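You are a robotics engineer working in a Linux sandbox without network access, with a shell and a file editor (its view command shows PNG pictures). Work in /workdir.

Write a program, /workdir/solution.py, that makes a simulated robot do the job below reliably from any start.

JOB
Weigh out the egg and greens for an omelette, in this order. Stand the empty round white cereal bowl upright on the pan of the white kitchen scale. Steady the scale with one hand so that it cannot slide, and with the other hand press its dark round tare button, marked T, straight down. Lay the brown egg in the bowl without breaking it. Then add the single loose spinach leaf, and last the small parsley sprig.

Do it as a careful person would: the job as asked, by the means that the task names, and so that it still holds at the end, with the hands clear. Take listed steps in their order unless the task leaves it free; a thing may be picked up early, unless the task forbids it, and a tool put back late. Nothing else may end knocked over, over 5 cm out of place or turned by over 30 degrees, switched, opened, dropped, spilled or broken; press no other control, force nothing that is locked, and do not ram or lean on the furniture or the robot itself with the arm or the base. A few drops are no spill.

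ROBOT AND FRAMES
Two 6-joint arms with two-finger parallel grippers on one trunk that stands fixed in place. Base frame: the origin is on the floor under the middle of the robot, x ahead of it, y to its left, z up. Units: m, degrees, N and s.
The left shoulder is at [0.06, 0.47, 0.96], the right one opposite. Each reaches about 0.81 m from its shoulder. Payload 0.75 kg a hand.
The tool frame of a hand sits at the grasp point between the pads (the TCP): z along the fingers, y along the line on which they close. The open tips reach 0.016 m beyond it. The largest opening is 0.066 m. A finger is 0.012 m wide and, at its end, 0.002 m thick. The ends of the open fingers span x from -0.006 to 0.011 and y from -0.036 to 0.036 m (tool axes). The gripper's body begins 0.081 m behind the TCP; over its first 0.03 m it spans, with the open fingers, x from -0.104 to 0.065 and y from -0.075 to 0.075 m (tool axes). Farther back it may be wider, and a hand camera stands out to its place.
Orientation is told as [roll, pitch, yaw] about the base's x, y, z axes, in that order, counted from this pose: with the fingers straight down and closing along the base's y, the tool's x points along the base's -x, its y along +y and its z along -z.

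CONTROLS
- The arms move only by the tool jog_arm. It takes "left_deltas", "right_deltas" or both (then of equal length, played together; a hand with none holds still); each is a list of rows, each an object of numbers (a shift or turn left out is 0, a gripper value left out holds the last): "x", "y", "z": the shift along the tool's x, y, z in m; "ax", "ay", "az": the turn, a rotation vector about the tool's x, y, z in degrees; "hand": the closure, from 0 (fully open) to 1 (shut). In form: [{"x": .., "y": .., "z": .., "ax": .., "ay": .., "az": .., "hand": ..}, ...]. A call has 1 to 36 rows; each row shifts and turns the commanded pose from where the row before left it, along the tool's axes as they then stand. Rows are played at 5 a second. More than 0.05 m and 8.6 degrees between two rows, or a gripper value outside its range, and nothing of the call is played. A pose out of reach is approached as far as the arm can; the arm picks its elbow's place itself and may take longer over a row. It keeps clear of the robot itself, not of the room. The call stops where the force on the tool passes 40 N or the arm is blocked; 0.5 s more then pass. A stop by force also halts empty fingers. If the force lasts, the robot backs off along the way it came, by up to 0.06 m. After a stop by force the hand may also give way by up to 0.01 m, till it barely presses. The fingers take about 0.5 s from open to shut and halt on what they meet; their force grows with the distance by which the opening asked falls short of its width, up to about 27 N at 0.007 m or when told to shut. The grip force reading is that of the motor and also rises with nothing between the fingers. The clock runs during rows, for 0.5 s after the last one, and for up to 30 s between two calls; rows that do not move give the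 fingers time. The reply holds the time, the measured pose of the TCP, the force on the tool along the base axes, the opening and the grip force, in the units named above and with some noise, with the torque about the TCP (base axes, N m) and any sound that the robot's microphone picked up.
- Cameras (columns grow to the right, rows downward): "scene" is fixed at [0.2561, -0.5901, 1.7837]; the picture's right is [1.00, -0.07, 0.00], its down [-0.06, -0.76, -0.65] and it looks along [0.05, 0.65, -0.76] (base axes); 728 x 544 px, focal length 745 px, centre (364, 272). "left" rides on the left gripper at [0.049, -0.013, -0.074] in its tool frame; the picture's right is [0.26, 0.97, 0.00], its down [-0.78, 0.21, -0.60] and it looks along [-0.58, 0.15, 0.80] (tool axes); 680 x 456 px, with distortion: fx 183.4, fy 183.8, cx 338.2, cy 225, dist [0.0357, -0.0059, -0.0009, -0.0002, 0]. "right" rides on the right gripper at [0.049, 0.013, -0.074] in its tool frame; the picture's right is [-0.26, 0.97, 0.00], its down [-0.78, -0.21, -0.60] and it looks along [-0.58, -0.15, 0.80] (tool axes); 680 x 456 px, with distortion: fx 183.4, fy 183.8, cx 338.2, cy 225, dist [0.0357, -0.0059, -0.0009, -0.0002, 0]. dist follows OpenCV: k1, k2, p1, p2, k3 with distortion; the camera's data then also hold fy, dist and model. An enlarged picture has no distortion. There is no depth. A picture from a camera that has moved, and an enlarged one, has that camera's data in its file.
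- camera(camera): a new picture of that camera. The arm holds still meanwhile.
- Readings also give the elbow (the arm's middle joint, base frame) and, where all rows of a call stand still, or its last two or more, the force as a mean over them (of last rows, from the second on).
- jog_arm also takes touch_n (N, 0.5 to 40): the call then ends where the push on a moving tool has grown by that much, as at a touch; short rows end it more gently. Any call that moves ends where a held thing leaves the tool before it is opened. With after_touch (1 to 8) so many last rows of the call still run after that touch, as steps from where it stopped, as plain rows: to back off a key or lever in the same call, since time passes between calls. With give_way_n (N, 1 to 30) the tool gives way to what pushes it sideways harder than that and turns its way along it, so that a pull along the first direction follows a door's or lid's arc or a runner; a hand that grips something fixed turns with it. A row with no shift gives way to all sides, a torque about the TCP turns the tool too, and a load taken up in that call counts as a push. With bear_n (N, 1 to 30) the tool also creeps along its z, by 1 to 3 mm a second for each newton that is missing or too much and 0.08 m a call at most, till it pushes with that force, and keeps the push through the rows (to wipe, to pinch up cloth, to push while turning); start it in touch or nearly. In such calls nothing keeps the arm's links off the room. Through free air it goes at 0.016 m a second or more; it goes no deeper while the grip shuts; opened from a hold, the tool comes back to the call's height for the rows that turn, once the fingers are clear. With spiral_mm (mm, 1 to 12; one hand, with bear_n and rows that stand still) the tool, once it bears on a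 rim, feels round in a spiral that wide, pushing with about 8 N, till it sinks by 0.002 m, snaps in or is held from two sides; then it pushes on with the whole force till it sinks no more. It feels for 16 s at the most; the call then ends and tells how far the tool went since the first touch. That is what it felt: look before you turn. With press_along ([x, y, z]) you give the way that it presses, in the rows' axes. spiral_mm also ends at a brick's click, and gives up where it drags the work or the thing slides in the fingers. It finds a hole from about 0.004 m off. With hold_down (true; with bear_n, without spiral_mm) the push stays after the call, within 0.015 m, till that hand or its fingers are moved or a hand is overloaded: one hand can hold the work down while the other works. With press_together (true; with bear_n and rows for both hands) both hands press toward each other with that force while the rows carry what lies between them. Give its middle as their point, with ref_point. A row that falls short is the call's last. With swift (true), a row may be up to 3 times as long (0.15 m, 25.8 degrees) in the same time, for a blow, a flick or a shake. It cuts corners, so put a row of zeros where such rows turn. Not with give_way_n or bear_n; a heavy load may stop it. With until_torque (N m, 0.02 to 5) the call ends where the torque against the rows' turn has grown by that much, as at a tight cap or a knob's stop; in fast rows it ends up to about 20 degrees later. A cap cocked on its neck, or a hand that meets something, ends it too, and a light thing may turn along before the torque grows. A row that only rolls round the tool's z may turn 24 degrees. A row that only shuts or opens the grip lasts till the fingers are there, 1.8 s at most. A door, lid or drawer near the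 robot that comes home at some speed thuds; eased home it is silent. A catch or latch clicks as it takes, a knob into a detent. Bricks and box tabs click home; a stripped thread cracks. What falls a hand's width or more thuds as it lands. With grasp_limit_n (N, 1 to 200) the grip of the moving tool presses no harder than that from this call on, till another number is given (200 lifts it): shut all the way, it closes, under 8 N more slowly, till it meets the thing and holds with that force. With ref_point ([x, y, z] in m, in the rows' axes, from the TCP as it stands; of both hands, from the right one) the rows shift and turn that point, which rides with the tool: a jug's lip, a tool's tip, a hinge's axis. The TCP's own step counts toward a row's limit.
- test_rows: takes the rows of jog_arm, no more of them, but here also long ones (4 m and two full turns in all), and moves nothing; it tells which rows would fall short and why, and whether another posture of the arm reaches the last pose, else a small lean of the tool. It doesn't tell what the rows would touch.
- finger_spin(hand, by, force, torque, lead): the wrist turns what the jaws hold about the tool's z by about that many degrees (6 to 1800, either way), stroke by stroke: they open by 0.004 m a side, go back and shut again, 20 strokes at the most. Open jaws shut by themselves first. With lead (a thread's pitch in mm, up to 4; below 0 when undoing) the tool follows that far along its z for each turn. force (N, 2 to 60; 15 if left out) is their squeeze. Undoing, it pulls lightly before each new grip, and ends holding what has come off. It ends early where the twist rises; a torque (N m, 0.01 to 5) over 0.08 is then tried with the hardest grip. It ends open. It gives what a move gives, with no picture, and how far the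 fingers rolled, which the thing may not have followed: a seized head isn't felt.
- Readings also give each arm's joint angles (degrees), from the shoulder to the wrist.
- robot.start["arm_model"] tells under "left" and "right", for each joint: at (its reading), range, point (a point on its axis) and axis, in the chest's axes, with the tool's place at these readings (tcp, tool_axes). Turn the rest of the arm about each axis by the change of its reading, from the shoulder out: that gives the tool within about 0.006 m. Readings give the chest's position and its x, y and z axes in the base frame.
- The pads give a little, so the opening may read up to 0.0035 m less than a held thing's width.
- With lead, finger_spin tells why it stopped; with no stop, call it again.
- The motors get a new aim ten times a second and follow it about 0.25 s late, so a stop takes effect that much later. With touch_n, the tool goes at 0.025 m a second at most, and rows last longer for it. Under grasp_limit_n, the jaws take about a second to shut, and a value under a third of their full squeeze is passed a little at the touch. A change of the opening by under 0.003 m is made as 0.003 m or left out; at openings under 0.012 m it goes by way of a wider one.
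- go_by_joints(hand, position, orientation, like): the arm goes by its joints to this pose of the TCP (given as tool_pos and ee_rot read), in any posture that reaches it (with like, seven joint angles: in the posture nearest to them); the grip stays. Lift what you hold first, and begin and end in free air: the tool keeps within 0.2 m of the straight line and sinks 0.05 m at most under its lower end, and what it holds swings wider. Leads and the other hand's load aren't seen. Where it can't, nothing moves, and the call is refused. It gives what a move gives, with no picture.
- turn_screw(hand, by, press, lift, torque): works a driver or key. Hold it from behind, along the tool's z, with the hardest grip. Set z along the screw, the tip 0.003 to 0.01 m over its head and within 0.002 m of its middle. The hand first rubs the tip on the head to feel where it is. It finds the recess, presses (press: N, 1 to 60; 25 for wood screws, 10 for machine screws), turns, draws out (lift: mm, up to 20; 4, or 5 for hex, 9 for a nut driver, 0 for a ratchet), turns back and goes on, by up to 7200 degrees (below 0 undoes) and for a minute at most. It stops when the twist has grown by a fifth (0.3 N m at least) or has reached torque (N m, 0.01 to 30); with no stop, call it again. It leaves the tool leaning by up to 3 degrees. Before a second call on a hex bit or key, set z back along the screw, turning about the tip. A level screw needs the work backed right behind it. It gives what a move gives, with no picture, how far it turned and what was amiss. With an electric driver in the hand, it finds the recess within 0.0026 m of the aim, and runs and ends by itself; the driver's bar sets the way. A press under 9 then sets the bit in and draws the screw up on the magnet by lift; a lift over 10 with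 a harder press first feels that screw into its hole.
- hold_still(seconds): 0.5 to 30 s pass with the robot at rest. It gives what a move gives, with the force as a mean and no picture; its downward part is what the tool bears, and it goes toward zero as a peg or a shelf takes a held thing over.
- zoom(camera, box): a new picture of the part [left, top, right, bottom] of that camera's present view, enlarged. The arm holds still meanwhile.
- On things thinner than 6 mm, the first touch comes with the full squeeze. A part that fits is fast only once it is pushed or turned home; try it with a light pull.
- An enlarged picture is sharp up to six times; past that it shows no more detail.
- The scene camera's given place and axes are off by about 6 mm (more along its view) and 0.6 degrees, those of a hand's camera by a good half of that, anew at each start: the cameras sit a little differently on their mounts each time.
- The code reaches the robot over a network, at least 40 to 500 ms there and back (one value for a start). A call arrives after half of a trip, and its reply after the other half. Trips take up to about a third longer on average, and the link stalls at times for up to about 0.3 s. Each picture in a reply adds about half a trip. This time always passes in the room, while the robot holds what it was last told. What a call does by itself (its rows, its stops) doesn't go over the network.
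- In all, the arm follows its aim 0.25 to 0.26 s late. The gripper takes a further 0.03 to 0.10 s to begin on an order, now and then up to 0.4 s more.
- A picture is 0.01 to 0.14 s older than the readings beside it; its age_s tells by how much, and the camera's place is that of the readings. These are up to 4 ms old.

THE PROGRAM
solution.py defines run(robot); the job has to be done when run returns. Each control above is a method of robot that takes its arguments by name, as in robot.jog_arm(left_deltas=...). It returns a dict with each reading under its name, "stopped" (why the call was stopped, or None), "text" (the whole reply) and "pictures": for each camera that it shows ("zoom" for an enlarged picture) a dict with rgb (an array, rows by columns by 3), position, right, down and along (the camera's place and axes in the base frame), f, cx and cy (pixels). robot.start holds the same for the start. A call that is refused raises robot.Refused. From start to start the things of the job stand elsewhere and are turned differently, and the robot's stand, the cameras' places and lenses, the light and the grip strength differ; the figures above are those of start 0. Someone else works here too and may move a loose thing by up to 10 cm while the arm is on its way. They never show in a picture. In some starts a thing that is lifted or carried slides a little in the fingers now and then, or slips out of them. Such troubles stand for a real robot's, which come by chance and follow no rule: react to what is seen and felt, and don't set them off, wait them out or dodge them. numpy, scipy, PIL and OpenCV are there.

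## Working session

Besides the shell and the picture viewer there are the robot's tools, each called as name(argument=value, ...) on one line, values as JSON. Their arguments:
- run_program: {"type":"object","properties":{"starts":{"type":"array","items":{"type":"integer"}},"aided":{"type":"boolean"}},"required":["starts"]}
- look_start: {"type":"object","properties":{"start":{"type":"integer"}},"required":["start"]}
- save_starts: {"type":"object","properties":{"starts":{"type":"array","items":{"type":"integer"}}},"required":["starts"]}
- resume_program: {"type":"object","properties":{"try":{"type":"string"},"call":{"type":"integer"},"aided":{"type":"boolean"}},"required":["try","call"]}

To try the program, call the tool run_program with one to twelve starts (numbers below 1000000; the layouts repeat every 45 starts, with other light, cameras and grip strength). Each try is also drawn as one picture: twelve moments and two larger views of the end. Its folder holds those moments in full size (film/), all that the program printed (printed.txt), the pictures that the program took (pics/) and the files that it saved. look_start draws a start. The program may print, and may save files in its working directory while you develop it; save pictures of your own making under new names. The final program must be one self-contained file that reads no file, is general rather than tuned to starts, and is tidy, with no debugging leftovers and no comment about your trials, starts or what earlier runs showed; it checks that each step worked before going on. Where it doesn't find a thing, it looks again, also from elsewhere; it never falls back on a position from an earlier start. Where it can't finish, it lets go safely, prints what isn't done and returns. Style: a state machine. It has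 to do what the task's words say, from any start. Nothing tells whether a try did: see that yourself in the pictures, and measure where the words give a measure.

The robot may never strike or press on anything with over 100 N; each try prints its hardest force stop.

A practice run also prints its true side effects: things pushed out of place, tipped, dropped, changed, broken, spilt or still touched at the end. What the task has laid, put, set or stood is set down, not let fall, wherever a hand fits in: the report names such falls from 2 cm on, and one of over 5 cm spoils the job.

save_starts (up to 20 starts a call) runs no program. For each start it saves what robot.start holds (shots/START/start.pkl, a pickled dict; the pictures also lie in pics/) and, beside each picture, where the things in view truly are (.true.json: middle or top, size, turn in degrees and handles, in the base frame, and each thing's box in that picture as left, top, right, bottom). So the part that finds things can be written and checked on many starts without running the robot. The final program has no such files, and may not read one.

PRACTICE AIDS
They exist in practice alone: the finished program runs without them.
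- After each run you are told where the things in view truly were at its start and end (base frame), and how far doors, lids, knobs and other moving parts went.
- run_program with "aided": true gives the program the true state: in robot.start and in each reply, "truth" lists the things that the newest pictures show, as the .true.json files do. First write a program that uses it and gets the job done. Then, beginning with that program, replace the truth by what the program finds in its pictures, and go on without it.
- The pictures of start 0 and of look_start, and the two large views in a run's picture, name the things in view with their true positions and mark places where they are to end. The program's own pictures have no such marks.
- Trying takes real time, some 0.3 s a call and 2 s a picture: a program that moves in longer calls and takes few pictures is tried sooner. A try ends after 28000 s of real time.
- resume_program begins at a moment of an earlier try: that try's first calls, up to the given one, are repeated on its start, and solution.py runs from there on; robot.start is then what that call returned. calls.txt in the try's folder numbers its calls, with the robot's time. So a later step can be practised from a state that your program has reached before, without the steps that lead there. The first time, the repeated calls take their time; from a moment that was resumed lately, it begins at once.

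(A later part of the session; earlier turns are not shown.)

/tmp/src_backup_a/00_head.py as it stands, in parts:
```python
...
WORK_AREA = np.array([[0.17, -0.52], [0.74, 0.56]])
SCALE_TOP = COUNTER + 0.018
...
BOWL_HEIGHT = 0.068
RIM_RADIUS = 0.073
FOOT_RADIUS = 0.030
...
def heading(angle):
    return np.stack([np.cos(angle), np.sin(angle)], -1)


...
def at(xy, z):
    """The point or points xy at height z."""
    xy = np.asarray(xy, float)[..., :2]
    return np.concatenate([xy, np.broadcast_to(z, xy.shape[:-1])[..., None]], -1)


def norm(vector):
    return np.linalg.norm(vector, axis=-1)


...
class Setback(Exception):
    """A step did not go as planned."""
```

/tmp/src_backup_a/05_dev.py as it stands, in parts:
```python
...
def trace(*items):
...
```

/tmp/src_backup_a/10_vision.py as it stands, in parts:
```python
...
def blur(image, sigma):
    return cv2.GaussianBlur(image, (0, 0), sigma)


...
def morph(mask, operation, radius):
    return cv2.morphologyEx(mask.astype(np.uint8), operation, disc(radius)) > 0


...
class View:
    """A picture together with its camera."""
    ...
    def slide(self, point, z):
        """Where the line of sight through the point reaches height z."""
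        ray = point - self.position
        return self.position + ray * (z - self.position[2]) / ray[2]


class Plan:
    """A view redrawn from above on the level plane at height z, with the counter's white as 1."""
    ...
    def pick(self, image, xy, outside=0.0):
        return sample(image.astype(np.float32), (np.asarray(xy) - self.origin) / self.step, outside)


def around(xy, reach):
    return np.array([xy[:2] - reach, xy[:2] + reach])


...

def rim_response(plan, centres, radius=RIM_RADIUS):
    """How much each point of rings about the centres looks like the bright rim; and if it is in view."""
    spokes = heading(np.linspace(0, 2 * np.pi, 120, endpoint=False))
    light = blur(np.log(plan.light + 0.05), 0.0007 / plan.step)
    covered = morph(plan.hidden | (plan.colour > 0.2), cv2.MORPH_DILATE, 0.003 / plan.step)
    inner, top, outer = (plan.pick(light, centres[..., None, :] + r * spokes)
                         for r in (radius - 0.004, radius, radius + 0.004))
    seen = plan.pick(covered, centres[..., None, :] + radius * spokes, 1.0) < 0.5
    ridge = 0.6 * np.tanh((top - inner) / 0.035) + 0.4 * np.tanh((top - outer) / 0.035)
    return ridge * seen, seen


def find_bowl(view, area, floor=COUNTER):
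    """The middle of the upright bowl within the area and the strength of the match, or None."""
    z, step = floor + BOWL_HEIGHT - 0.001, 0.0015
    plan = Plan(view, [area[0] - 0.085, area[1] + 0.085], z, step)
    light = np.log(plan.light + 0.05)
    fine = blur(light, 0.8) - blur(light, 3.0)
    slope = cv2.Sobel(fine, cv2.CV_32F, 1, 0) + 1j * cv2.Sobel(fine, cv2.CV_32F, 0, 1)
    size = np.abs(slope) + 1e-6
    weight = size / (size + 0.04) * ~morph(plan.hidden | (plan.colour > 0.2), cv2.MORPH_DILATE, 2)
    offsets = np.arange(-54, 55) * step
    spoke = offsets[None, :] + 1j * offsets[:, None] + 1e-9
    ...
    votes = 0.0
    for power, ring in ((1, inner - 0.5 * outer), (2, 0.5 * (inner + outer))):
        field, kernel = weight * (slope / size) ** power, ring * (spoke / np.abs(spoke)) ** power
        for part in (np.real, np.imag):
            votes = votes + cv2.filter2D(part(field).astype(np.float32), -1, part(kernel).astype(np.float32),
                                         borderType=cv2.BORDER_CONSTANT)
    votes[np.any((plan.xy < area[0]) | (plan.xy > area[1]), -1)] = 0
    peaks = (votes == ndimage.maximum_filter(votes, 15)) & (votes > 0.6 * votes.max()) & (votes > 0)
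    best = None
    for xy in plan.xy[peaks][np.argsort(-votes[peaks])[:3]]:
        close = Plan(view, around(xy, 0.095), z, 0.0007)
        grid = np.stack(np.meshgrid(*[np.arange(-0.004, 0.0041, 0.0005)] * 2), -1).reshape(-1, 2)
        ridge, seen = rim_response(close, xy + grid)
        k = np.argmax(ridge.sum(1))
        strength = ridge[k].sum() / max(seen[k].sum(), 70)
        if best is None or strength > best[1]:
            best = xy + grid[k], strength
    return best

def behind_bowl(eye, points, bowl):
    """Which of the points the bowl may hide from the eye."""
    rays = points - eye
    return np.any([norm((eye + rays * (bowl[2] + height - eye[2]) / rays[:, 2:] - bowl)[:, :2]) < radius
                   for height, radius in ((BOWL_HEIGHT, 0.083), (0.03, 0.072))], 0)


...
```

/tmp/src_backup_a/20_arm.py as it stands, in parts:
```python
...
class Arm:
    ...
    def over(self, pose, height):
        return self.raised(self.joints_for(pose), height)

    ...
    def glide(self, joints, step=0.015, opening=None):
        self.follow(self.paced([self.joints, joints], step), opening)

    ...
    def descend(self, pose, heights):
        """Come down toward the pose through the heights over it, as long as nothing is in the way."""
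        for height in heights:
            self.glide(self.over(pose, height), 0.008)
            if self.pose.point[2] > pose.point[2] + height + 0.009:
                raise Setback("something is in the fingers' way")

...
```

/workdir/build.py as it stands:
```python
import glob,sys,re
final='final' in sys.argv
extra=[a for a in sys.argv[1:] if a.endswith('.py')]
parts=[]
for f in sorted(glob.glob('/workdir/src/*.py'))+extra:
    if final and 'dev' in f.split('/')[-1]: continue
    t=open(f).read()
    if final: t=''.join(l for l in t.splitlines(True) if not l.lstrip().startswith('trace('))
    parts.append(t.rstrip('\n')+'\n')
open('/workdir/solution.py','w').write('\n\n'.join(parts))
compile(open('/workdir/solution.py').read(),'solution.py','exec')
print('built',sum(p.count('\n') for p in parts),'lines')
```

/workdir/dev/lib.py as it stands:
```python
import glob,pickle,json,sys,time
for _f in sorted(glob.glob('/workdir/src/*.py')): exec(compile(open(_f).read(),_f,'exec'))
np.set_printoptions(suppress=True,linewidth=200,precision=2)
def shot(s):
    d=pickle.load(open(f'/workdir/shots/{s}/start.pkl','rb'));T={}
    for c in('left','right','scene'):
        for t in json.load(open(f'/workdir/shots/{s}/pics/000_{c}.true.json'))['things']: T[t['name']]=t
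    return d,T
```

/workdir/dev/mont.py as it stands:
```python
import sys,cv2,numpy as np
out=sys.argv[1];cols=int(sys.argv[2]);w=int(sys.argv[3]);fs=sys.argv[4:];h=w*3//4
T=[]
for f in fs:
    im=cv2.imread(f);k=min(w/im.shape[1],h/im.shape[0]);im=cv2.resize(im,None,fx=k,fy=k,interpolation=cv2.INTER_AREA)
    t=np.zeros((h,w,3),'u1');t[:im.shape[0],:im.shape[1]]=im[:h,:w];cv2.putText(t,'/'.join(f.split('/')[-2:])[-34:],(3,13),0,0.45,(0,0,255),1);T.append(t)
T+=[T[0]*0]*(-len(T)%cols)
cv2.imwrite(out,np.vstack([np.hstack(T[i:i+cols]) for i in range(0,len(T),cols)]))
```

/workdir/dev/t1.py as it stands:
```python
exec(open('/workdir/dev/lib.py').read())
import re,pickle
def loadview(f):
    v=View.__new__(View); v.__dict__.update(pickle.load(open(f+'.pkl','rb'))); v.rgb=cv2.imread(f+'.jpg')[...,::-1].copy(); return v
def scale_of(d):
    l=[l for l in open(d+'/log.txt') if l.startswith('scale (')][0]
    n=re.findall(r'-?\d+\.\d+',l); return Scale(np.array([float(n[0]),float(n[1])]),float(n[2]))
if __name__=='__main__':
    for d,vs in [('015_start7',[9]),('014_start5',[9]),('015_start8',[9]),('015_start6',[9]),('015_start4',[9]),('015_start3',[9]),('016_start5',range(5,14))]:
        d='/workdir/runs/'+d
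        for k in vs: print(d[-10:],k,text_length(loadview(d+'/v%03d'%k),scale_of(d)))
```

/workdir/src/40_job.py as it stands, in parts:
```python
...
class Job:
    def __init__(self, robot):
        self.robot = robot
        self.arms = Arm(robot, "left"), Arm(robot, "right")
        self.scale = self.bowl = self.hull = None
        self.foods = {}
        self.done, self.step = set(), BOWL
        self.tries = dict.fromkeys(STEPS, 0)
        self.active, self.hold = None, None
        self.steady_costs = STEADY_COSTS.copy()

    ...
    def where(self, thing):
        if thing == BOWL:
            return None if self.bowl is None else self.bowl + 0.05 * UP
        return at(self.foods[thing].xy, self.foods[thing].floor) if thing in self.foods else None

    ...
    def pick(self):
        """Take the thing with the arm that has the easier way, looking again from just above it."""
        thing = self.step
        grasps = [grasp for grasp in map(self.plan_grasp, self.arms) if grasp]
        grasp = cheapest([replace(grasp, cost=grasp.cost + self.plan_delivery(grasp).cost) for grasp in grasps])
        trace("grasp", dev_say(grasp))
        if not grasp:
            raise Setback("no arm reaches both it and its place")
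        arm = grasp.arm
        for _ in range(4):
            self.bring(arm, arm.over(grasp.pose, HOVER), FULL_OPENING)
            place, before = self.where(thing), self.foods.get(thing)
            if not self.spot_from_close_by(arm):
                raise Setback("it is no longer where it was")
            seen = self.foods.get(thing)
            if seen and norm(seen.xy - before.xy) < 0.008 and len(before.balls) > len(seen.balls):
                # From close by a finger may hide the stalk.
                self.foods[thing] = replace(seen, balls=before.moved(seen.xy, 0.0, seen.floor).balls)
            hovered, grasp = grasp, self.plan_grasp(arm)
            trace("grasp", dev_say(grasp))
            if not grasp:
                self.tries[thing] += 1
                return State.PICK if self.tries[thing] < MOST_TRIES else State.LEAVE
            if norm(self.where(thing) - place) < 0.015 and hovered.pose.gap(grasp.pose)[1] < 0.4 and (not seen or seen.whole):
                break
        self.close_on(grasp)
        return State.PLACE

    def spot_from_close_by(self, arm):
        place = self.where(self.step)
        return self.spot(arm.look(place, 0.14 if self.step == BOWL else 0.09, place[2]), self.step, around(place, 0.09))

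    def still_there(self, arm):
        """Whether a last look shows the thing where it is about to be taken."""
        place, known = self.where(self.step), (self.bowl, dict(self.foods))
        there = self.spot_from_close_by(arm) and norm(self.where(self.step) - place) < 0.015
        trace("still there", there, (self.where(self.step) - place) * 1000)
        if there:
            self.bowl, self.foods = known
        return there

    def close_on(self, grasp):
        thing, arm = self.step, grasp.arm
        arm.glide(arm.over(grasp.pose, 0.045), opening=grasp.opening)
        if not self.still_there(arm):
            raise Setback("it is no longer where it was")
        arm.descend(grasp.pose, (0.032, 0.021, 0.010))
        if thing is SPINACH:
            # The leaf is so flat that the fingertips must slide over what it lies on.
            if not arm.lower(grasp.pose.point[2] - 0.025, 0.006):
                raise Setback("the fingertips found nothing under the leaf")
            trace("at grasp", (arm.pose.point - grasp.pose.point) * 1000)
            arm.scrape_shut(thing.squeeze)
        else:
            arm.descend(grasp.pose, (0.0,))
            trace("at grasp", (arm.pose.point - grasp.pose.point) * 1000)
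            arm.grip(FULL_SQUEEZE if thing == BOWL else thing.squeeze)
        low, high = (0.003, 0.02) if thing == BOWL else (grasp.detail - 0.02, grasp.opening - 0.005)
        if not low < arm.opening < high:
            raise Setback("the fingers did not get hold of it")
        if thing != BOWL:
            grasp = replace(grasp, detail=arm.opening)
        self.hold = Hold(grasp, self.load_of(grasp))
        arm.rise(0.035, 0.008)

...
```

```bash
cd /workdir && cat > dev/b1.py <<'EOF'
__name__='x'
exec(open('/workdir/dev/t1.py').read())
items=pickle.load(open('/tmp/bowlset.pkl','rb'))
sel=[it for it in items if it['cam']!='scene' and it['s']<0.46]
print(len(sel))
grid = np.stack(np.meshgrid(*[np.arange(-0.012, 0.0121, 0.001)] * 2), -1).reshape(-1, 2)
for it in sel[::3]:
    v=loadview(it['run']+'/'+it['v']); out=[]
    for dz in np.arange(-0.016,0.0161,0.004):
        z=it['p'][2]+BOWL_HEIGHT-0.001
        c=v.slide(at(it['p'],z),z+dz)[:2]
        plan=Plan(v,around(c,0.105),z+dz,0.0007)
        r,s=rim_response(plan,c+grid); k=np.argmax(r.sum(1))
        out.append(r[k].sum()/max(s[k].sum(),70))
    print(it['run'][-11:],it['v'],it['state'][:12],'%.2f'%it['s'],'h %.3f'%(v.position[2]-z),np.round(out,2),s[k].sum())
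EOF
python3 dev/b1.py
```

```text
92
/020_start0 v024 PLACE egg 0.36 h 0.119 [0.27 0.3  0.3  0.28 0.36 0.54 0.32 0.31 0.3 ] 53
020_start12 v023 PLACE egg 0.31 h 0.096 [0.27 0.31 0.34 0.31 0.3  0.46 0.35 0.26 0.26] 52
020_start15 v042 LOOK egg 0.22 h 0.129 [0.25 0.1  0.14 0.24 0.24 0.13 0.22 0.23 0.21] 20
020_start17 v016 PLACE egg 0.38 h 0.099 [0.31 0.29 0.35 0.36 0.39 0.74 0.39 0.35 0.32] 58
020_start18 v023 PLACE egg 0.33 h 0.108 [0.25 0.26 0.33 0.34 0.33 0.54 0.41 0.36 0.31] 62
020_start19 v024 LOOK parsley 0.07 h 0.141 [0.18 0.18 0.18 0.16 0.11 0.07 0.07 0.07 0.07] 14
/020_start2 v023 PLACE spinac 0.34 h 0.104 [0.31 0.29 0.33 0.34 0.36 0.67 0.49 0.39 0.34] 67
020_start21 v016 PLACE egg 0.32 h 0.096 [0.24 0.22 0.29 0.26 0.32 0.52 0.29 0.27 0.24] 46
020_start22 v023 PLACE spinac 0.45 h 0.113 [0.32 0.31 0.32 0.36 0.45 0.69 0.44 0.39 0.32] 71
022_start15 v023 PLACE egg 0.26 h 0.092 [0.19 0.27 0.25 0.26 0.27 0.52 0.28 0.24 0.22] 48
022_start24 v023 PLACE spinac 0.30 h 0.105 [0.28 0.35 0.4  0.46 0.41 0.73 0.46 0.39 0.32] 65
022_start25 v007 PICK cereal  0.46 h 0.125 [0.31 0.33 0.33 0.36 0.46 0.88 0.36 0.35 0.32] 104
022_start27 v027 PLACE parsle 0.44 h 0.109 [0.22 0.31 0.33 0.35 0.44 0.53 0.54 0.4  0.33] 57
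022_start30 v016 PLACE egg 0.27 h 0.106 [0.26 0.28 0.24 0.27 0.3  0.46 0.5  0.36 0.27] 59
022_start33 v029 PLACE parsle 0.45 h 0.110 [0.3  0.32 0.37 0.36 0.45 0.55 0.46 0.38 0.32] 53
025_start25 v020 PLACE egg 0.32 h 0.094 [0.25 0.28 0.29 0.31 0.32 0.49 0.35 0.25 0.25] 49
025_start34 v022 PLACE egg 0.27 h 0.093 [0.2  0.29 0.3  0.28 0.26 0.46 0.28 0.27 0.22] 45
025_start36 v025 LOOK egg 0.43 h 0.122 [0.36 0.4  0.42 0.45 0.43 0.42 0.38 0.34 0.3 ] 24
025_start36 v040 LOOK parsley 0.46 h 0.128 [0.37 0.37 0.39 0.45 0.49 0.85 0.53 0.41 0.3 ] 104
025_start37 v034 PLACE parsle 0.44 h 0.102 [0.25 0.32 0.29 0.36 0.45 0.71 0.54 0.39 0.34] 66
025_start40 v020 PLACE egg 0.39 h 0.101 [0.21 0.29 0.27 0.29 0.39 0.5  0.31 0.28 0.32] 48
025_start42 v022 PLACE egg 0.29 h 0.101 [0.21 0.3  0.32 0.33 0.29 0.6  0.35 0.29 0.24] 55
/026_start1 v042 PLACE parsle 0.37 h 0.113 [0.31 0.34 0.36 0.35 0.38 0.48 0.53 0.41 0.38] 52
/026_start3 v008 PICK cereal  0.27 h 0.094 [0.23 0.25 0.27 0.28 0.3  0.5  0.42 0.32 0.3 ] 97
/026_start4 v017 LOOK egg 0.28 h 0.129 [0.3  0.3  0.31 0.28 0.28 0.26 0.24 0.22 0.21] 17
026_start40 v016 LOOK egg 0.37 h 0.132 [0.39 0.41 0.39 0.39 0.36 0.35 0.32 0.3  0.27] 22
026_start43 v028 PLACE egg 0.32 h 0.105 [0.23 0.29 0.27 0.31 0.32 0.55 0.33 0.27 0.26] 47
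/026_start5 v019 PLACE egg 0.27 h 0.102 [0.23 0.28 0.29 0.28 0.26 0.48 0.29 0.27 0.22] 48
/026_start7 v015 LOOK egg 0.33 h 0.133 [0.34 0.35 0.34 0.34 0.32 0.32 0.3  0.29 0.27] 20
/026_start9 v007 PICK cereal  0.42 h 0.121 [0.26 0.3  0.32 0.35 0.41 0.52 0.83 0.36 0.32] 111
/026_start9 v025 PLACE egg 0.21 h 0.097 [0.15 0.22 0.22 0.25 0.23 0.47 0.27 0.24 0.21] 51
```

```bash
cd /workdir && cat > dev/b2.py <<'EOF'
__name__='x'
exec(open('/workdir/dev/t1.py').read())
items=pickle.load(open('/tmp/bowlset.pkl','rb'))
grid = np.stack(np.meshgrid(*[np.arange(-0.006, 0.0061, 0.001)] * 2), -1).reshape(-1, 2)
rows=[]
for it in items[::2]:
    v=loadview(it['run']+'/'+it['v']); out=[]
    z=it['p'][2]+BOWL_HEIGHT-0.001
    c=it['p'][:2]
    plan=Plan(v,around(c,0.105),z,0.0007)
    radii=np.arange(0.069,0.0811,0.001)
    for r0 in radii:
        r,s=rim_response(plan,c+grid,r0); k=np.argmax(r.sum(1))
        out.append(r[k].sum()/max(s[k].sum(),70))
    if max(out)>0.5: rows.append((v.position[2]-z,radii[np.argmax(out)],max(out),out[4]))
rows=np.array(rows)
for lo,hi in [(0,.105),(.105,.12),(.12,.14),(.14,.2),(.2,.4),(.4,2)]:
    m=(rows[:,0]>lo)&(rows[:,0]<=hi)
    if m.any(): print(lo,hi,m.sum(),'r',np.percentile(rows[m,1],[5,25,50,75,95])*1000,'best',np.percentile(rows[m,2],[10,50]).round(2),'nominal',np.percentile(rows[m,3],[10,50]).round(2))
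EOF
python3 dev/b2.py
```

```text
0 0.105 22 r [74.05 75.   76.   76.75 77.95] best [0.52 0.59] nominal [0.27 0.38]
0.105 0.12 47 r [72.3 74.  75.  76.  77.7] best [0.6 0.8] nominal [0.39 0.58]
0.12 0.14 69 r [72.4 75.  75.  75.  76.6] best [0.75 0.84] nominal [0.49 0.56]
0.14 0.2 63 r [73.  74.  75.  75.  75.9] best [0.79 0.87] nominal [0.54 0.66]
0.2 0.4 34 r [73.   73.25 74.   75.   75.  ] best [0.69 0.82] nominal [0.58 0.67]
0.4 2 51 r [73.  73.  74.  74.5 75. ] best [0.8  0.88] nominal [0.63 0.84]
```

```bash
cd /workdir && python3 - <<'EOF'
p='src/10_vision.py'
s=open(p).read()
old=s[s.index("def rim_response"):s.index("def find_bowl")]
new='''def rim_strength(plan, centres, radii):
    """How much the circles with these centres and radii look like the bright rim."""
    spokes = heading(np.linspace(0, 2 * np.pi, 120, endpoint=False))
    light = blur(np.log(plan.light + 0.05), 0.0007 / plan.step)
    covered = morph(plan.hidden | (plan.colour > 0.2), cv2.MORPH_DILATE, 0.003 / plan.step)
    circles = centres[:, None] + radii[:, None, None] * spokes
    inner, top, outer = (plan.pick(light, circles + offset * spokes) for offset in (-0.004, 0.0, 0.004))
    seen = plan.pick(covered, circles, 1.0) < 0.5
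    ridge = 0.6 * np.tanh((top - inner) / 0.035) + 0.4 * np.tanh((top - outer) / 0.035)
    return (ridge * seen).sum(1) / np.maximum(seen.sum(1), 70)


'''
s=s.replace(old,new)
old=s[s.index("    best = None\n    for xy in plan.xy[peaks][np.argsort(-votes"):s.index("def behind_bowl")]
new='''    # From close by, a small error in the camera's height changes the rim's apparent size.
    shifts = np.arange(-0.004, 0.0041, 0.0008)
    fits = np.array(list(product(shifts, shifts, RIM_RADIUS + np.arange(-0.0015, 0.004, 0.0015))))
    best = None
    for xy in plan.xy[peaks][np.argsort(-votes[peaks])[:3]]:
        strengths = rim_strength(Plan(view, around(xy, 0.095), z, 0.0007), xy + fits[:, :2], fits[:, 2])
        if best is None or strengths.max() > best[1]:
            best = xy + fits[np.argmax(strengths), :2], strengths.max()
    return best


'''
s=s.replace(old,new)
s=s.replace("z, step = floor + BOWL_HEIGHT - 0.001, 0.0015","z, step = floor + BOWL_HEIGHT, 0.0015")
open(p,'w').write(s)
EOF
grep -n "RIM_RADIUS" src/*.py; sed -i 's/^RIM_RADIUS = 0.073/RIM_RADIUS = 0.074/' src/00_head.py; python3 build.py; cat dev/lib.py | head -20
cat > dev/b3.py <<'EOF'
__name__='x'
exec(open('/workdir/dev/t1.py').read())
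import sys,time,collections
items=pickle.load(open('/tmp/bowlset.pkl','rb'))
part=int(sys.argv[1]); res=[]
rng=np.random.default_rng(part)
for it in items[part::2]:
    v=loadview(it['run']+'/'+it['v'])
    p=it['p']; t=time.time()
    f=find_bowl(v,around(p+at(rng.uniform(-.02,.02,2),0),0.09),p[2]); t=time.time()-t
    a=rng.uniform(0,6.28); 
    g=find_bowl(v,around(p[:2]+0.13*heading(a)/np.max(np.abs(heading(a))),0.09),p[2])
    res.append((it,f,g,t))
pickle.dump(res,open('/tmp/b3_%d.pkl'%part,'wb'))
EOF
(OMP_NUM_THREADS=1 python3 dev/b3.py 0 & OMP_NUM_THREADS=1 python3 dev/b3.py 1; wait)
cat > dev/b4.py <<'EOF'
import pickle,numpy as np,collections
res=pickle.load(open('/tmp/b3_0.pkl','rb'))+pickle.load(open('/tmp/b3_1.pkl','rb'))
G=collections.defaultdict(list)
for it,f,g,t in res:
    G[(it['state'].split()[0],'bowl' in it['state'],it['cam']=='scene')].append((it['s'],f[1] if f else 0,np.linalg.norm(f[0]-it['p'][:2]) if f else 1,g[1] if g else 0,t))
for k,v in sorted(G.items()):
    v=np.array(v); print(k,len(v),'new',np.percentile(v[:,1],[0,5,10,25,50]).round(2),'d',(np.percentile(v[:,2],[50,90,100])*1000).round(1),'neg',np.percentile(v[:,3],[50,90,99,100]).round(2),'t %.2f'%v[:,4].mean())
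for it,f,g,t in res:
    if not f or f[1]<0.45 or np.linalg.norm(f[0]-it['p'][:2])>0.008: print(it['run'][-12:],it['v'],it['state'],it['cam'],'%.2f'%it['s'],f and '%.2f'%f[1],f and ((f[0]-it['p'][:2])*1000).round(1))
EOF
python3 dev/b4.py
```

```text
src/00_head.py:38:RIM_RADIUS = 0.073
src/10_vision.py:217:                    for r in (RIM_RADIUS - 0.002, RIM_RADIUS + 0.002))
src/10_vision.py:228:    fits = np.array(list(product(shifts, shifts, RIM_RADIUS + np.arange(-0.0015, 0.004, 0.0015))))
src/30_plan.py:268:    inside = replace(room, balls=room.balls[norm(room.balls[:, :2] - room.bowl[:2]) < RIM_RADIUS])
src/40_job.py:113:            if self.bowl is not None and norm(view.slide(point, self.bowl[2] + BOWL_HEIGHT)[:2] - self.bowl[:2]) < RIM_RADIUS:
built 1894 lines
import glob,pickle,json,sys,time
for _f in sorted(glob.glob('/workdir/src/*.py')): exec(compile(open(_f).read(),_f,'exec'))
np.set_printoptions(suppress=True,linewidth=200,precision=2)
def shot(s):
    d=pickle.load(open(f'/workdir/shots/{s}/start.pkl','rb'));T={}
    for c in('left','right','scene'):
        for t in json.load(open(f'/workdir/shots/{s}/pics/000_{c}.true.json'))['things']: T[t['name']]=t
    return d,T
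('LOOK', False, False) 181 new [0.16 0.22 0.68 0.77 0.8 ] d [ 1.9  3.7 90.3] neg [0.13 0.21 0.3  0.32] t 0.05
('LOOK', False, True) 20 new [0.74 0.78 0.8  0.81 0.87] d [0.8 2.4 7.4] neg [0.11 0.26 0.29 0.29] t 0.04
('LOOK', True, False) 108 new [0.51 0.61 0.64 0.73 0.85] d [0.7 1.4 2.5] neg [0.13 0.18 0.23 0.25] t 0.04
('PICK', True, False) 80 new [0.34 0.51 0.64 0.76 0.81] d [1.3 4.7 7.1] neg [0.12 0.19 0.24 0.29] t 0.04
('PLACE', False, False) 132 new [0.4  0.48 0.51 0.56 0.7 ] d [2.8 5.3 8.2] neg [0.13 0.19 0.24 0.29] t 0.04
('PLACE', False, True) 33 new [0.76 0.78 0.8  0.84 0.88] d [0.8 2.4 4.2] neg [0.16 0.21 0.22 0.23] t 0.04
('SURVEY', True, True) 48 new [0.67 0.75 0.8  0.84 0.87] d [0.8 1.6 3.1] neg [0.12 0.17 0.2  0.21] t 0.04
/020_start15 v042 LOOK egg right 0.22 0.16 [-17.4 -88.6]
/020_start19 v016 LOOK egg right 0.25 0.25 [0.3 1. ]
/022_start24 v031 PLACE parsley sprig left 0.31 0.40 [-2.7  5.1]
/022_start33 v019 PLACE egg left 0.28 0.62 [-3.2  7.6]
/025_start36 v025 LOOK egg right 0.43 0.42 [-1.4 -1. ]
/025_start37 v018 LOOK egg right 0.09 0.21 [-25.9 -27.6]
/025_start39 v007 PICK cereal bowl left 0.66 0.45 [-1.7  1.4]
/025_start40 v015 LOOK egg right 0.36 0.35 [-0.5 -1.8]
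/025_start40 v036 LOOK spinach leaf left 0.43 0.44 [0.7 1.4]
s/026_start1 v028 LOOK egg right 0.13 0.19 [-34.7 -39.6]
/026_start10 v007 PICK cereal bowl left 0.48 0.34 [-4.2  5.7]
s/020_start0 v033 PLACE parsley sprig left 0.31 0.42 [-5.7 -0.8]
/020_start17 v018 LOOK spinach leaf right 0.21 0.22 [-48.9  -8.5]
/020_start19 v024 LOOK parsley sprig right 0.07 0.16 [-83.1  25.9]
/022_start15 v021 LOOK egg right 0.08 0.24 [-33.5 -23.2]
/022_start26 v023 LOOK parsley sprig right 0.22 0.22 [-2.4  0.5]
/025_start34 v030 LOOK spinach leaf left 0.27 0.24 [-68.8   5.7]
s/026_start4 v017 LOOK egg right 0.28 0.20 [  3.  -29.8]
/026_start40 v016 LOOK egg right 0.37 0.37 [-0.6 -1.1]
s/026_start7 v015 LOOK egg right 0.33 0.20 [-30.4 -28.6]
s/026_start9 v022 LOOK egg right 0.05 0.16 [-53.2 -39.7]
s/026_start9 v028 LOOK spinach leaf right 0.21 0.20 [-43.3  -0.6]
```

```bash
cd /workdir && cat > dev/b5.py <<'EOF'
__name__='x'
exec(open('/workdir/dev/t1.py').read())
items=pickle.load(open('/tmp/bowlset.pkl','rb'))
grid = np.stack(np.meshgrid(*[np.arange(-0.012, 0.0121, 0.0008)] * 2), -1).reshape(-1, 2)
for it in items:
    if (it['run'][-11:],it['v']) in [('025_start39','v007'),('026_start10','v007'),('022_start24','v031'),('/020_start0','v033'),('022_start33','v019')]:
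        v=loadview(it['run']+'/'+it['v']); z=it['p'][2]+BOWL_HEIGHT; c=it['p'][:2]
        plan=Plan(v,around(c,0.105),z,0.0007)
        print(it['run'],it['s'],v.position[2]-z)
        for r in np.arange(0.069,0.081,0.001):
            s=rim_strength(plan,c+grid,np.full(len(grid),r)); print('  %.3f %.2f'%(r,s.max()),grid[np.argmax(s)]*1000)
EOF
python3 dev/b5.py
```

```text
/workdir/runs/020_start0 0.31269446 0.133905089981466
  0.069 0.28 [0.  7.2]
  0.070 0.29 [-1.6  6.4]
  0.071 0.27 [-1.6  5.6]
  0.072 0.28 [ 3.2 -6.4]
  0.073 0.30 [-0.8  0. ]
  0.074 0.32 [-1.6 -1.6]
  0.075 0.36 [-4.  0.]
  0.076 0.39 [-4.8  0. ]
  0.077 0.40 [-6.4  0. ]
  0.078 0.39 [-7.2 -0.8]
  0.079 0.37 [-8.  -1.6]
  0.080 0.33 [-9.6 -1.6]
/workdir/runs/022_start24 0.3070182 0.1094324610428763
  0.069 0.28 [-3.2 -2.4]
  0.070 0.26 [-6.4 -0.8]
  0.071 0.27 [ 0.8 -0.8]
  0.072 0.30 [0. 0.]
  0.073 0.32 [-0.8  1.6]
  0.074 0.35 [-1.6  3.2]
  0.075 0.39 [-2.4  4.8]
  0.076 0.42 [-3.2  4.8]
  0.077 0.40 [-4.8  5.6]
  0.078 0.35 [-6.4  6.4]
  0.079 0.32 [-7.2  6.4]
  0.080 0.30 [-8.8  6.4]
/workdir/runs/022_start33 0.27669412 0.09453881966843625
  0.069 0.34 [ 2.4 12. ]
  0.070 0.37 [ 0.8 12. ]
  0.071 0.36 [ 0.8 12. ]
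  0.072 0.34 [-0.8 10.4]
  0.073 0.49 [-1.6  8.8]
  0.074 0.58 [-2.4  8. ]
  0.075 0.62 [-1.6  7.2]
  0.076 0.62 [-3.2  7.2]
  0.077 0.54 [-4.   6.4]
  0.078 0.45 [-5.6  5.6]
  0.079 0.43 [-5.6  4. ]
  0.080 0.42 [-6.4  3.2]
/workdir/runs/025_start39 0.6567695548942497 0.12019859832399371
  0.069 0.49 [-3.2  0.8]
  0.070 0.70 [-0.8  1.6]
  0.071 0.84 [-0.8  0.8]
  0.072 0.78 [-0.8  0.8]
  0.073 0.50 [ 0.  -1.6]
  0.074 0.36 [ 0.8 -3.2]
  0.075 0.41 [-4.8  4.8]
  0.076 0.40 [-4.8  5.6]
  0.077 0.37 [-4.8  7.2]
  0.078 0.34 [-4.8  8.8]
  0.079 0.32 [-4.8  9.6]
  0.080 0.30 [-4.8 11.2]
/workdir/runs/026_start10 0.4761401494344076 0.11619936198587211
  0.069 0.60 [0.  2.4]
  0.070 0.85 [0.  1.6]
  0.071 0.89 [0.  1.6]
  0.072 0.66 [0.  0.8]
  0.073 0.30 [ 0.8 -1.6]
  0.074 0.30 [4.8 0. ]
  0.075 0.35 [-4.8  5.6]
  0.076 0.35 [-5.6  5.6]
  0.077 0.33 [-6.4  6.4]
  0.078 0.32 [-8.   4.8]
  0.079 0.32 [-8.8  4.8]
  0.080 0.31 [-10.4   4.8]
```

```bash
cd /workdir && sed -i 's/RIM_RADIUS + np.arange(-0.0015, 0.004, 0.0015)/RIM_RADIUS + np.arange(-0.0045, 0.005, 0.0015)/' src/10_vision.py && python3 build.py && (OMP_NUM_THREADS=1 python3 dev/b3.py 0 & OMP_NUM_THREADS=1 python3 dev/b3.py 1; wait); python3 dev/b4.py | grep -v "LOOK [eps]"; cat > dev/b6.py <<'EOF'
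exec(open('/workdir/dev/lib.py').read())
out=[]
for s in range(100):
    d,T=shot(s); v=View(d['pictures']['scene'])
    f=find_bowl(v,WORK_AREA); g=find_bowl(v,WORK_AREA,SCALE_TOP)
    c=np.array(T['cereal bowl']['centre'] if 'centre' in T['cereal bowl'] else T['cereal bowl']['middle'])
    out.append((f[1],*(f[0]-c[:2])*1000))
    if f[1]<0.5 or norm(f[0]-c[:2])>0.04: print(s,f,c)
out=np.array(out); print(np.percentile(out,[0,10,50,90,100],axis=0))
EOF
python3 dev/b6.py
```

```text
built 1894 lines
('LOOK', False, False) 181 new [0.16 0.22 0.68 0.77 0.8 ] d [ 1.9  3.7 90.3] neg [0.14 0.22 0.3  0.32] t 0.05
('LOOK', False, True) 20 new [0.74 0.78 0.8  0.81 0.87] d [0.8 2.4 7.4] neg [0.12 0.27 0.3  0.3 ] t 0.05
('LOOK', True, False) 108 new [0.59 0.61 0.64 0.73 0.85] d [0.7 1.4 2.5] neg [0.14 0.19 0.25 0.28] t 0.05
('PICK', True, False) 80 new [0.51 0.64 0.71 0.79 0.83] d [1.4 4.4 6.7] neg [0.12 0.19 0.25 0.31] t 0.05
('PLACE', False, False) 132 new [0.4  0.48 0.51 0.56 0.7 ] d [2.8 5.3 8.2] neg [0.13 0.19 0.26 0.29] t 0.05
('PLACE', False, True) 33 new [0.76 0.78 0.8  0.84 0.88] d [0.8 2.4 4.2] neg [0.16 0.21 0.22 0.23] t 0.05
('SURVEY', True, True) 48 new [0.67 0.75 0.8  0.84 0.87] d [0.8 1.6 3.1] neg [0.12 0.17 0.2  0.21] t 0.04
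/022_start24 v031 PLACE parsley sprig left 0.31 0.40 [-2.7  5.1]
/022_start33 v019 PLACE egg left 0.28 0.62 [-3.2  7.6]
s/020_start0 v033 PLACE parsley sprig left 0.31 0.42 [-5.7 -0.8]
[[  0.57 -27.8  -16.  ]
 [  0.75 -13.5   -9.35]
 [  0.84  -2.     0.95]
 [  0.98   8.32  11.16]
 [  0.99  18.7   28.6 ]]
```

```bash
cd /workdir && python3 - <<'EOF'
p='src/40_job.py'
s=open(p).read()
old='''            if not self.spot_from_close_by(arm):
                raise Setback("it is no longer where it was")
            seen = self.foods.get(thing)
'''
new='''            if not self.spot_from_close_by(arm):
                self.miss(place)
            seen = self.foods.get(thing)
'''
assert old in s
s=s.replace(old,new)
old=s[s.index("    def still_there"):s.index("        arm.descend(grasp.pose, (0.032")]
new='''    def miss(self, place):
        """Take it that the thing has left the place, unless it was missed there before and then found there again."""
        missed, self.missed = self.missed, place
        if missed is None or norm(place - missed) > 0.015:
            raise Setback("it is no longer where it was")

    def close_on(self, grasp):
        thing, arm = self.step, grasp.arm
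        arm.glide(arm.over(grasp.pose, 0.045), opening=grasp.opening)
        place, known = self.where(thing), (self.bowl, dict(self.foods))
        if not (self.spot_from_close_by(arm) and norm(self.where(thing) - place) < 0.015):
            self.miss(place)
        trace("still there", (self.where(thing) - place) * 1000)
        self.bowl, self.foods = known
'''
s=s.replace(old,new)
s=s.replace("self.active, self.hold = None, None","self.active = self.hold = self.missed = None")
open(p,'w').write(s)
EOF
python3 build.py; cat dev/show.py | head -20; python3 dev/show.py 026_start1 100 130 | cut -c1-220;  python3 dev/show.py 026_start1 385 425 | cut -c1-220; python3 dev/show.py 026_start40 320 352 | cut -c1-220
```

```text
built 1894 lines
import sys,glob,re
d=glob.glob('/workdir/runs/%s'%sys.argv[1])[0]
L=open(d+'/log.txt').read().splitlines()
a,b=int(sys.argv[2]),int(sys.argv[3])
for i,l in enumerate(L[a:b+1],a):
    if l.startswith('     miss') and len(sys.argv)<5: continue
    l=re.sub(r' MOVED (tomato|mushroom slice) \S+ \S+ \S+ \S+ \S+','',l)
    l=re.sub(r'np\.float(32|64)\(([^)]*)\)',r'\2',l).replace('array','')
    l=re.sub(r'(\d\.\d{4})\d+',r'\1',l); l=re.sub(r'(\d\.\d)000 ',r'\1 ',l); l=re.sub(r' +',' ',l)
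    l=re.sub(r'stopped in row (\d+) \(\w+ hand\): ',r'r\1 ',l).replace('; the commanded pose is now the measured one','')
    print(i,l[:220])
100  jog left 64.3 8 [0.4512 0.0916 1.0534] L 0.520 F 10 -3.2 o 0.0420 | [0.522, 0.036, 0.952] tilt 0
102 ===== LOOK cereal bowl
103  jog left 67.8 14 [0.4658 0.086 1.1128] L 0.565 F 24 -11.6 o 0.0661 | [0.522, 0.036, 0.952] tilt 0
105  look left v013
106 scale None
107 bowl [(0.5902, ([0.5169, 0.0392, 0.918 ]))]
108 ===== NEXT cereal bowl
109 ===== TARE cereal bowl
110 tare right cost 3.6 lean 24 L 0.572 roll -90 at [0.3954 0.0638 0.9363] open 0.000 left cost 0.7 lean 16 L 0.531 roll 5 at [0.4854 0.1546 0.9347] open 0.000 0
111  jog left 70.5 7 [0.483 0.1527 0.986 ] L 0.533 F 4 4.1 o 0.0 | [0.522, 0.036, 0.952] tilt 0
113  look scene v014
114 scale (Scale(xy=([0.5609, 0.1936]), angle=3.8960), 0.1636)
115  look left v015
116 scale (Scale(xy=([0.4727, 0.0188]), angle=2.3940), 0.5712)
117 SETBACK the scale has been moved
118 ===== RECOVER cereal bowl
119  jog left 72.4 3 [0.4825 0.1548 1.004 ] L 0.533 F 8 -7.5 o 0.0 | [0.522, 0.036, 0.952] tilt 0
121  jog left 73.4 2 [0.482 0.1551 1.014 ] L 0.534 F 20 1.6 o 0.0 | [0.522, 0.036, 0.952] tilt 0
123  jog left 77.3 16 [0.3099 0.4741 1.1515] L 0.466 F 14 7.4 o 0.0 | [0.522, 0.036, 0.952] tilt 0
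125  jog right 78.3 2 [ 0.3108 -0.4679 1.1484] L 0.468 F 16 -12.0 o 0.0661 | [0.522, 0.036, 0.952] tilt 0
127 ===== NEXT cereal bowl
128 ===== LOOK cereal bowl
129  jog left 82.6 18 [0.471 0.0828 1.0923] L 0.556 F 21 -7.2 o 0.0658 | [0.522, 0.036, 0.952] tilt 0
385 ===== PICK parsley sprig
386 grasp left cost 8.2 lean 0 L 0.454 roll -56 at [0.2814 0.1082 0.922 ] open 0.056 0.0344
387  jog left 262.0 9 [0.2809 0.1072 0.9936] L 0.460 F 18 2.3 o 0.0658 | [0.28, 0.133, 0.921] tilt 21
389  look left v040
390 food parsley sprig (([0.2804, 0.1128]), 172, 0.071, 0.034, True, 0.9)
391 grasp left cost 0.0 lean 0 L 0.454 roll -56 at [0.2825 0.1092 0.922 ] open 0.055 0.0329
392  jog left 263.7 3 [0.2835 0.1086 0.968 ] L 0.458 F 4 4.0 o 0.0549 | [0.28, 0.133, 0.921] tilt 21
394  look left v041
395 food parsley sprig (([0.2801, 0.1123]), 172, 0.071, 0.033, True, 0.9)
396 still there True [-0.276 -0.5512 0. ]
397  jog left 265.1 3 [0.2847 0.107 0.9546] L 0.459 F 16 -3.5 o 0.0549 | [0.28, 0.133, 0.921] tilt 21
399  jog left 266.7 3 [0.2825 0.1073 0.9438] L 0.460 F 15 -3.1 o 0.0549 | [0.28, 0.133, 0.921] tilt 21
401  jog left 267.9 3 [0.283 0.1094 0.9309] L 0.459 F 6 5.8 o 0.0549 | [0.28, 0.133, 0.921] tilt 21
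403  jog left 269.1 3 [0.282 0.1089 0.9241] L 0.459 F 16 -2.3 o 0.0549 | [0.28, 0.133, 0.921] tilt 21
405 at grasp [-0.4696 -0.2559 2.1149]
406  jog left 271.8 2 [0.2822 0.1086 0.9241] L 0.461 F 6 2.3 o 0.0319 | [0.281, 0.131, 0.921] tilt 21
407  jog left 272.6 1 [0.2823 0.1086 0.9241] L 0.461 F 6 2.2 o 0.0319 | [0.281, 0.13, 0.921] tilt 21
408  jog left 274.4 6 [0.2831 0.1068 0.9608] L 0.461 F 9 -8.1 o 0.0319 | [0.282, 0.128, 0.955] tilt 19
410 ===== PLACE parsley sprig
411 goal left cost 8.7 lean 36 L 0.571 roll -37 at [ 0.487 -0.0295 0.9842] open 0.042 1161
412  jog left 280.3 21 [ 0.4824 -0.0214 1.0659] L 0.574 F 8 2.2 o 0.0319 | [0.491, -0.005, 1.048] tilt 44
414  look left v042
415 bowl [(0.3679, ([ 0.4869, -0.0075, 0.918 ]))]
416  jog left 282.4 6 [ 0.4893 -0.0347 1.0175] L 0.584 F 31 -7.1 o 0.0316 | [0.498, -0.017, 1.002] tilt 35 MOVED spinach leaf [0.48, -0.021, 0.955]->[0.483, -0.024, 0.954]
418  jog left 283.9 3 [ 0.4902 -0.0362 1.0065] L 0.585 F 22 5.7 o 0.0224 STOP r3 the held thing left the tool | [0.487, -0.016, 0.96] tilt 12 MOVED spinach leaf [0.483, -0.024, 0.954]->[0.476, -0.021, 0.954]
419 SETBACK the left arm was r3 the held thing left the tool
420 ===== RECOVER parsley sprig
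421  jog left 285.1 3 [ 0.489 -0.0344 1.0241] L 0.586 F 15 -2.1 o 0.0 | [0.487, -0.016, 0.96] tilt 12
423  jog left 285.9 1 [ 0.489 -0.0346 1.0262] L 0.586 F 28 4.1 o 0.0 | [0.487, -0.016, 0.96] tilt 12
424  jog left 287.2 2 [ 0.489 -0.0345 1.0267] L 0.586 F 26 2.9 o 0.0199 | [0.487, -0.016, 0.96] tilt 12
425 ===== NEXT parsley sprig
320  look right v032
321 food parsley sprig (([0.2731, 0.0768]), 148, 0.076, 0.033, False, 0.9)
322 grasp right cost 0.8 lean 17 L 0.565 roll -77 at [0.2708 0.0767 0.9225] open 0.055 0.0331
323  jog right 256.5 2 [0.2715 0.0764 0.9942] L 0.566 F 13 -3.2 o 0.0660 | [0.269, 0.106, 0.921] tilt 21
325  look right v033
326 food parsley sprig (([0.2733, 0.0764]), 148, 0.076, 0.033, False, 0.9)
327 grasp right cost 0.8 lean 17 L 0.565 roll -77 at [0.2711 0.0764 0.9225] open 0.057 0.0347
328  jog right 258.4 2 [0.2723 0.0767 1.0006] L 0.565 F 29 5.0 o 0.0660 | [0.269, 0.106, 0.921] tilt 21
330  look right v034
331 food parsley sprig (([0.2735, 0.0765]), 148, 0.076, 0.033, False, 0.9)
332 grasp right cost 0.9 lean 17 L 0.565 roll -78 at [0.2714 0.0766 0.9225] open 0.057 0.0347
333  jog right 260.7 4 [0.2708 0.0736 0.97 ] L 0.566 F 25 -5.3 o 0.0570 | [0.269, 0.106, 0.921] tilt 21
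335  look right v035
336 food parsley sprig (([0.2725, 0.0772]), 147, 0.076, 0.034, False, 0.9)
337 still there True [-0.9552 0.6784 0. ]
338  jog right 262.8 4 [0.2696 0.079 0.9559] L 0.568 F 24 -3.4 o 0.0570 | [0.269, 0.106, 0.921] tilt 21
340  jog right 264.2 3 [0.2738 0.0788 0.9443] L 0.567 F 5 2.8 o 0.0570 | [0.269, 0.106, 0.921] tilt 21
342  jog right 265.5 3 [0.2697 0.0742 0.9305] L 0.566 F 19 -2.9 o 0.0570 | [0.269, 0.106, 0.921] tilt 21
344  jog right 267.1 3 [0.2708 0.0786 0.9246] L 0.567 F 15 -0.2 o 0.0570 | [0.269, 0.106, 0.921] tilt 21
346 at grasp [-0.6413 1.9583 2.0803]
347  jog right 270.3 2 [0.2716 0.0797 0.9243] L 0.567 F 7 3.8 o 0.0270 | [0.271, 0.106, 0.921] tilt 21
348  jog right 271.4 1 [0.2716 0.0797 0.9242] L 0.567 F 6 4.2 o 0.0270 | [0.271, 0.106, 0.921] tilt 21
349  jog right 273.7 6 [0.2731 0.08 0.9511] L 0.567 F 12 -3.7 o 0.0102 STOP r5 the held thing left the tool | [0.273, 0.106, 0.921] tilt 21
350 SETBACK the right arm was r5 the held thing left the tool
351 ===== RECOVER parsley sprig
352  jog right 275.1 3 [0.2732 0.0799 0.9664] L 0.567 F 23 1.8 o 0.0 | [0.273, 0.106, 0.921] tilt 21
```

```bash
cd /workdir && grep -n -E "^scale|^goal|^tare|^sight|^calib|^bowl|look " runs/026_start1/log.txt | head -60 | cut -c1-200; python3 dev/mont.py /tmp/m.png 2 700 runs/026_start40/v034.jpg runs/026_start40/v035.jpg runs/026_start1/v014.jpg runs/026_start1/v015.jpg
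```

```text
2:scale (Scale(xy=array([0.4734, 0.0176]), angle=np.float64(2.3894236593320994)), np.float32(0.9739231))
3:bowl [(np.float64(0.8669518788655599), array([0.418 , 0.2485, 0.9   ]))]
13:  look right v001
14:sight right 1.0000 [5.9635 3.8223 6.4213] [ 1.6224  0.5606 -0.0792]
15:calibrate right 0.5948 [ 0.9  0.3  0.1 -1.5  0.5  0.2] [-4.6256  0.9672]
18:  look right v002
19:sight right 1.0000 [-2.1156  0.3386 -0.4848] [-0.0747 -0.0701  0.2549]
20:calibrate right 1.9945 [ 0.1  0.3  0.  -0.9  0.7 -0.4] [-6.6521  4.0074]
26:  look left v003
27:sight left 0.9968 [ 16.7439 -10.2257   7.5871] [-1.2951 -1.3945  3.9604]
28:calibrate left 2.3385 [ 0.6  0.  -0.1 -1.7  1.9  4.1] [0.0543 7.8797]
31:  look left v004
32:sight left 0.9968 [-0.5203  0.6792 -0.5103] [ 0.0675 -0.0402 -0.0609]
33:calibrate left 2.7079 [ 0.5 -0.2  0.3 -1.7  1.9  4.1] [1.4404 6.546 ]
37:  look scene v005
38:scale (Scale(xy=array([0.4735, 0.0176]), angle=np.float64(2.3896569867311634)), np.float32(0.9660404))
39:bowl [(np.float64(0.9225599924723308), array([0.418 , 0.2485, 0.9   ]))]
47:  look left v006
48:bowl [(np.float64(0.7061938235634252), array([0.419, 0.251, 0.9  ]))]
53:  look left v007
54:bowl [(np.float64(0.8638688520951705), array([0.415 , 0.2505, 0.9   ]))]
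58:  look left v008
59:bowl [(np.float64(0.7264053797957921), array([0.415, 0.251, 0.9  ]))]
75:  look scene v009
76:scale (Scale(xy=array([0.4738, 0.0178]), angle=np.float64(2.3890898021987383)), np.float32(0.97957873))
77:goal left cost 0.5 lean 22 L 0.523 roll 85 at [0.4292 0.05   0.971 ] open 0.042 [ 0.4771 -0.0002  0.918 ]
80:  look scene v010
81:scale (Scale(xy=array([0.5008, 0.0471]), angle=np.float64(2.382968276756206)), np.float32(0.40891048))
82:goal left cost 0.6 lean 22 L 0.513 roll 85 at [0.4564 0.0901 0.971 ] open 0.042 [0.5084 0.0442 0.918 ]
85:  look scene v011
86:scale (Scale(xy=array([0.567 , 0.1817]), angle=np.float64(3.728983482011874)), np.float32(0.13275298))
87:  look left v012
88:scale None
106:  look left v013
107:scale None
108:bowl [(np.float64(0.5902160008748373), array([0.5169, 0.0392, 0.918 ]))]
111:tare right cost 3.6 lean 24 L 0.572 roll -90 at [0.3954 0.0638 0.9363] open 0.000  left cost 0.7 lean 16 L 0.531 roll 5 at [0.4854 0.1546 0.9347] open 0.000 0
114:  look scene v014
115:scale (Scale(xy=array([0.5609, 0.1936]), angle=np.float64(3.8960283328261816)), np.float32(0.16363809))
116:  look left v015
117:scale (Scale(xy=array([0.4727, 0.0188]), angle=np.float64(2.394019606419656)), np.float32(0.5712317))
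132:  look left v016
133:bowl [(np.float64(0.52901185353597), array([0.5159, 0.0397, 0.918 ]))]
138:  look left v017
139:bowl [(np.float64(0.8601654052734375), array([0.5124, 0.0402, 0.918 ]))]
143:  look left v018
144:bowl [(np.float64(0.6295419311523438), array([0.5129, 0.0407, 0.918 ]))]
162:  look scene v019
163:scale (Scale(xy=array([0.4154, 0.183 ]), angle=np.float64(5.117800366423747)), np.float32(0.11933371))
164:  look left v020
165:scale None
166:goal left cost 0.5 lean 22 L 0.521 roll 85 at [0.4285 0.0512 0.971 ] open 0.042 [0.4764 0.001  0.918 ]
169:  look scene v021
170:scale (Scale(xy=array([0.5074, 0.0538]), angle=np.float64(2.385479531042102)), np.float32(0.24292989))
171:  look left v022
172:scale (Scale(xy=array([0.4985, 0.0511]), angle=np.float64(2.3876086764707103)), np.float32(0.23472986))
190:  look left v023
191:scale None
192:bowl [(np.float64(0.6474592844645183), array([ 0.4824, -0.003 ,  0.918 ]))]
195:tare right cost 3.3 lean 16 L 0.569 roll -30 at [0.3704 0.0415 0.9385] open 0.000  left cost 2.1 lean 40 L 0.503 roll 86 at [0.4669 0.1213 0.9357] open 0.000 1
```

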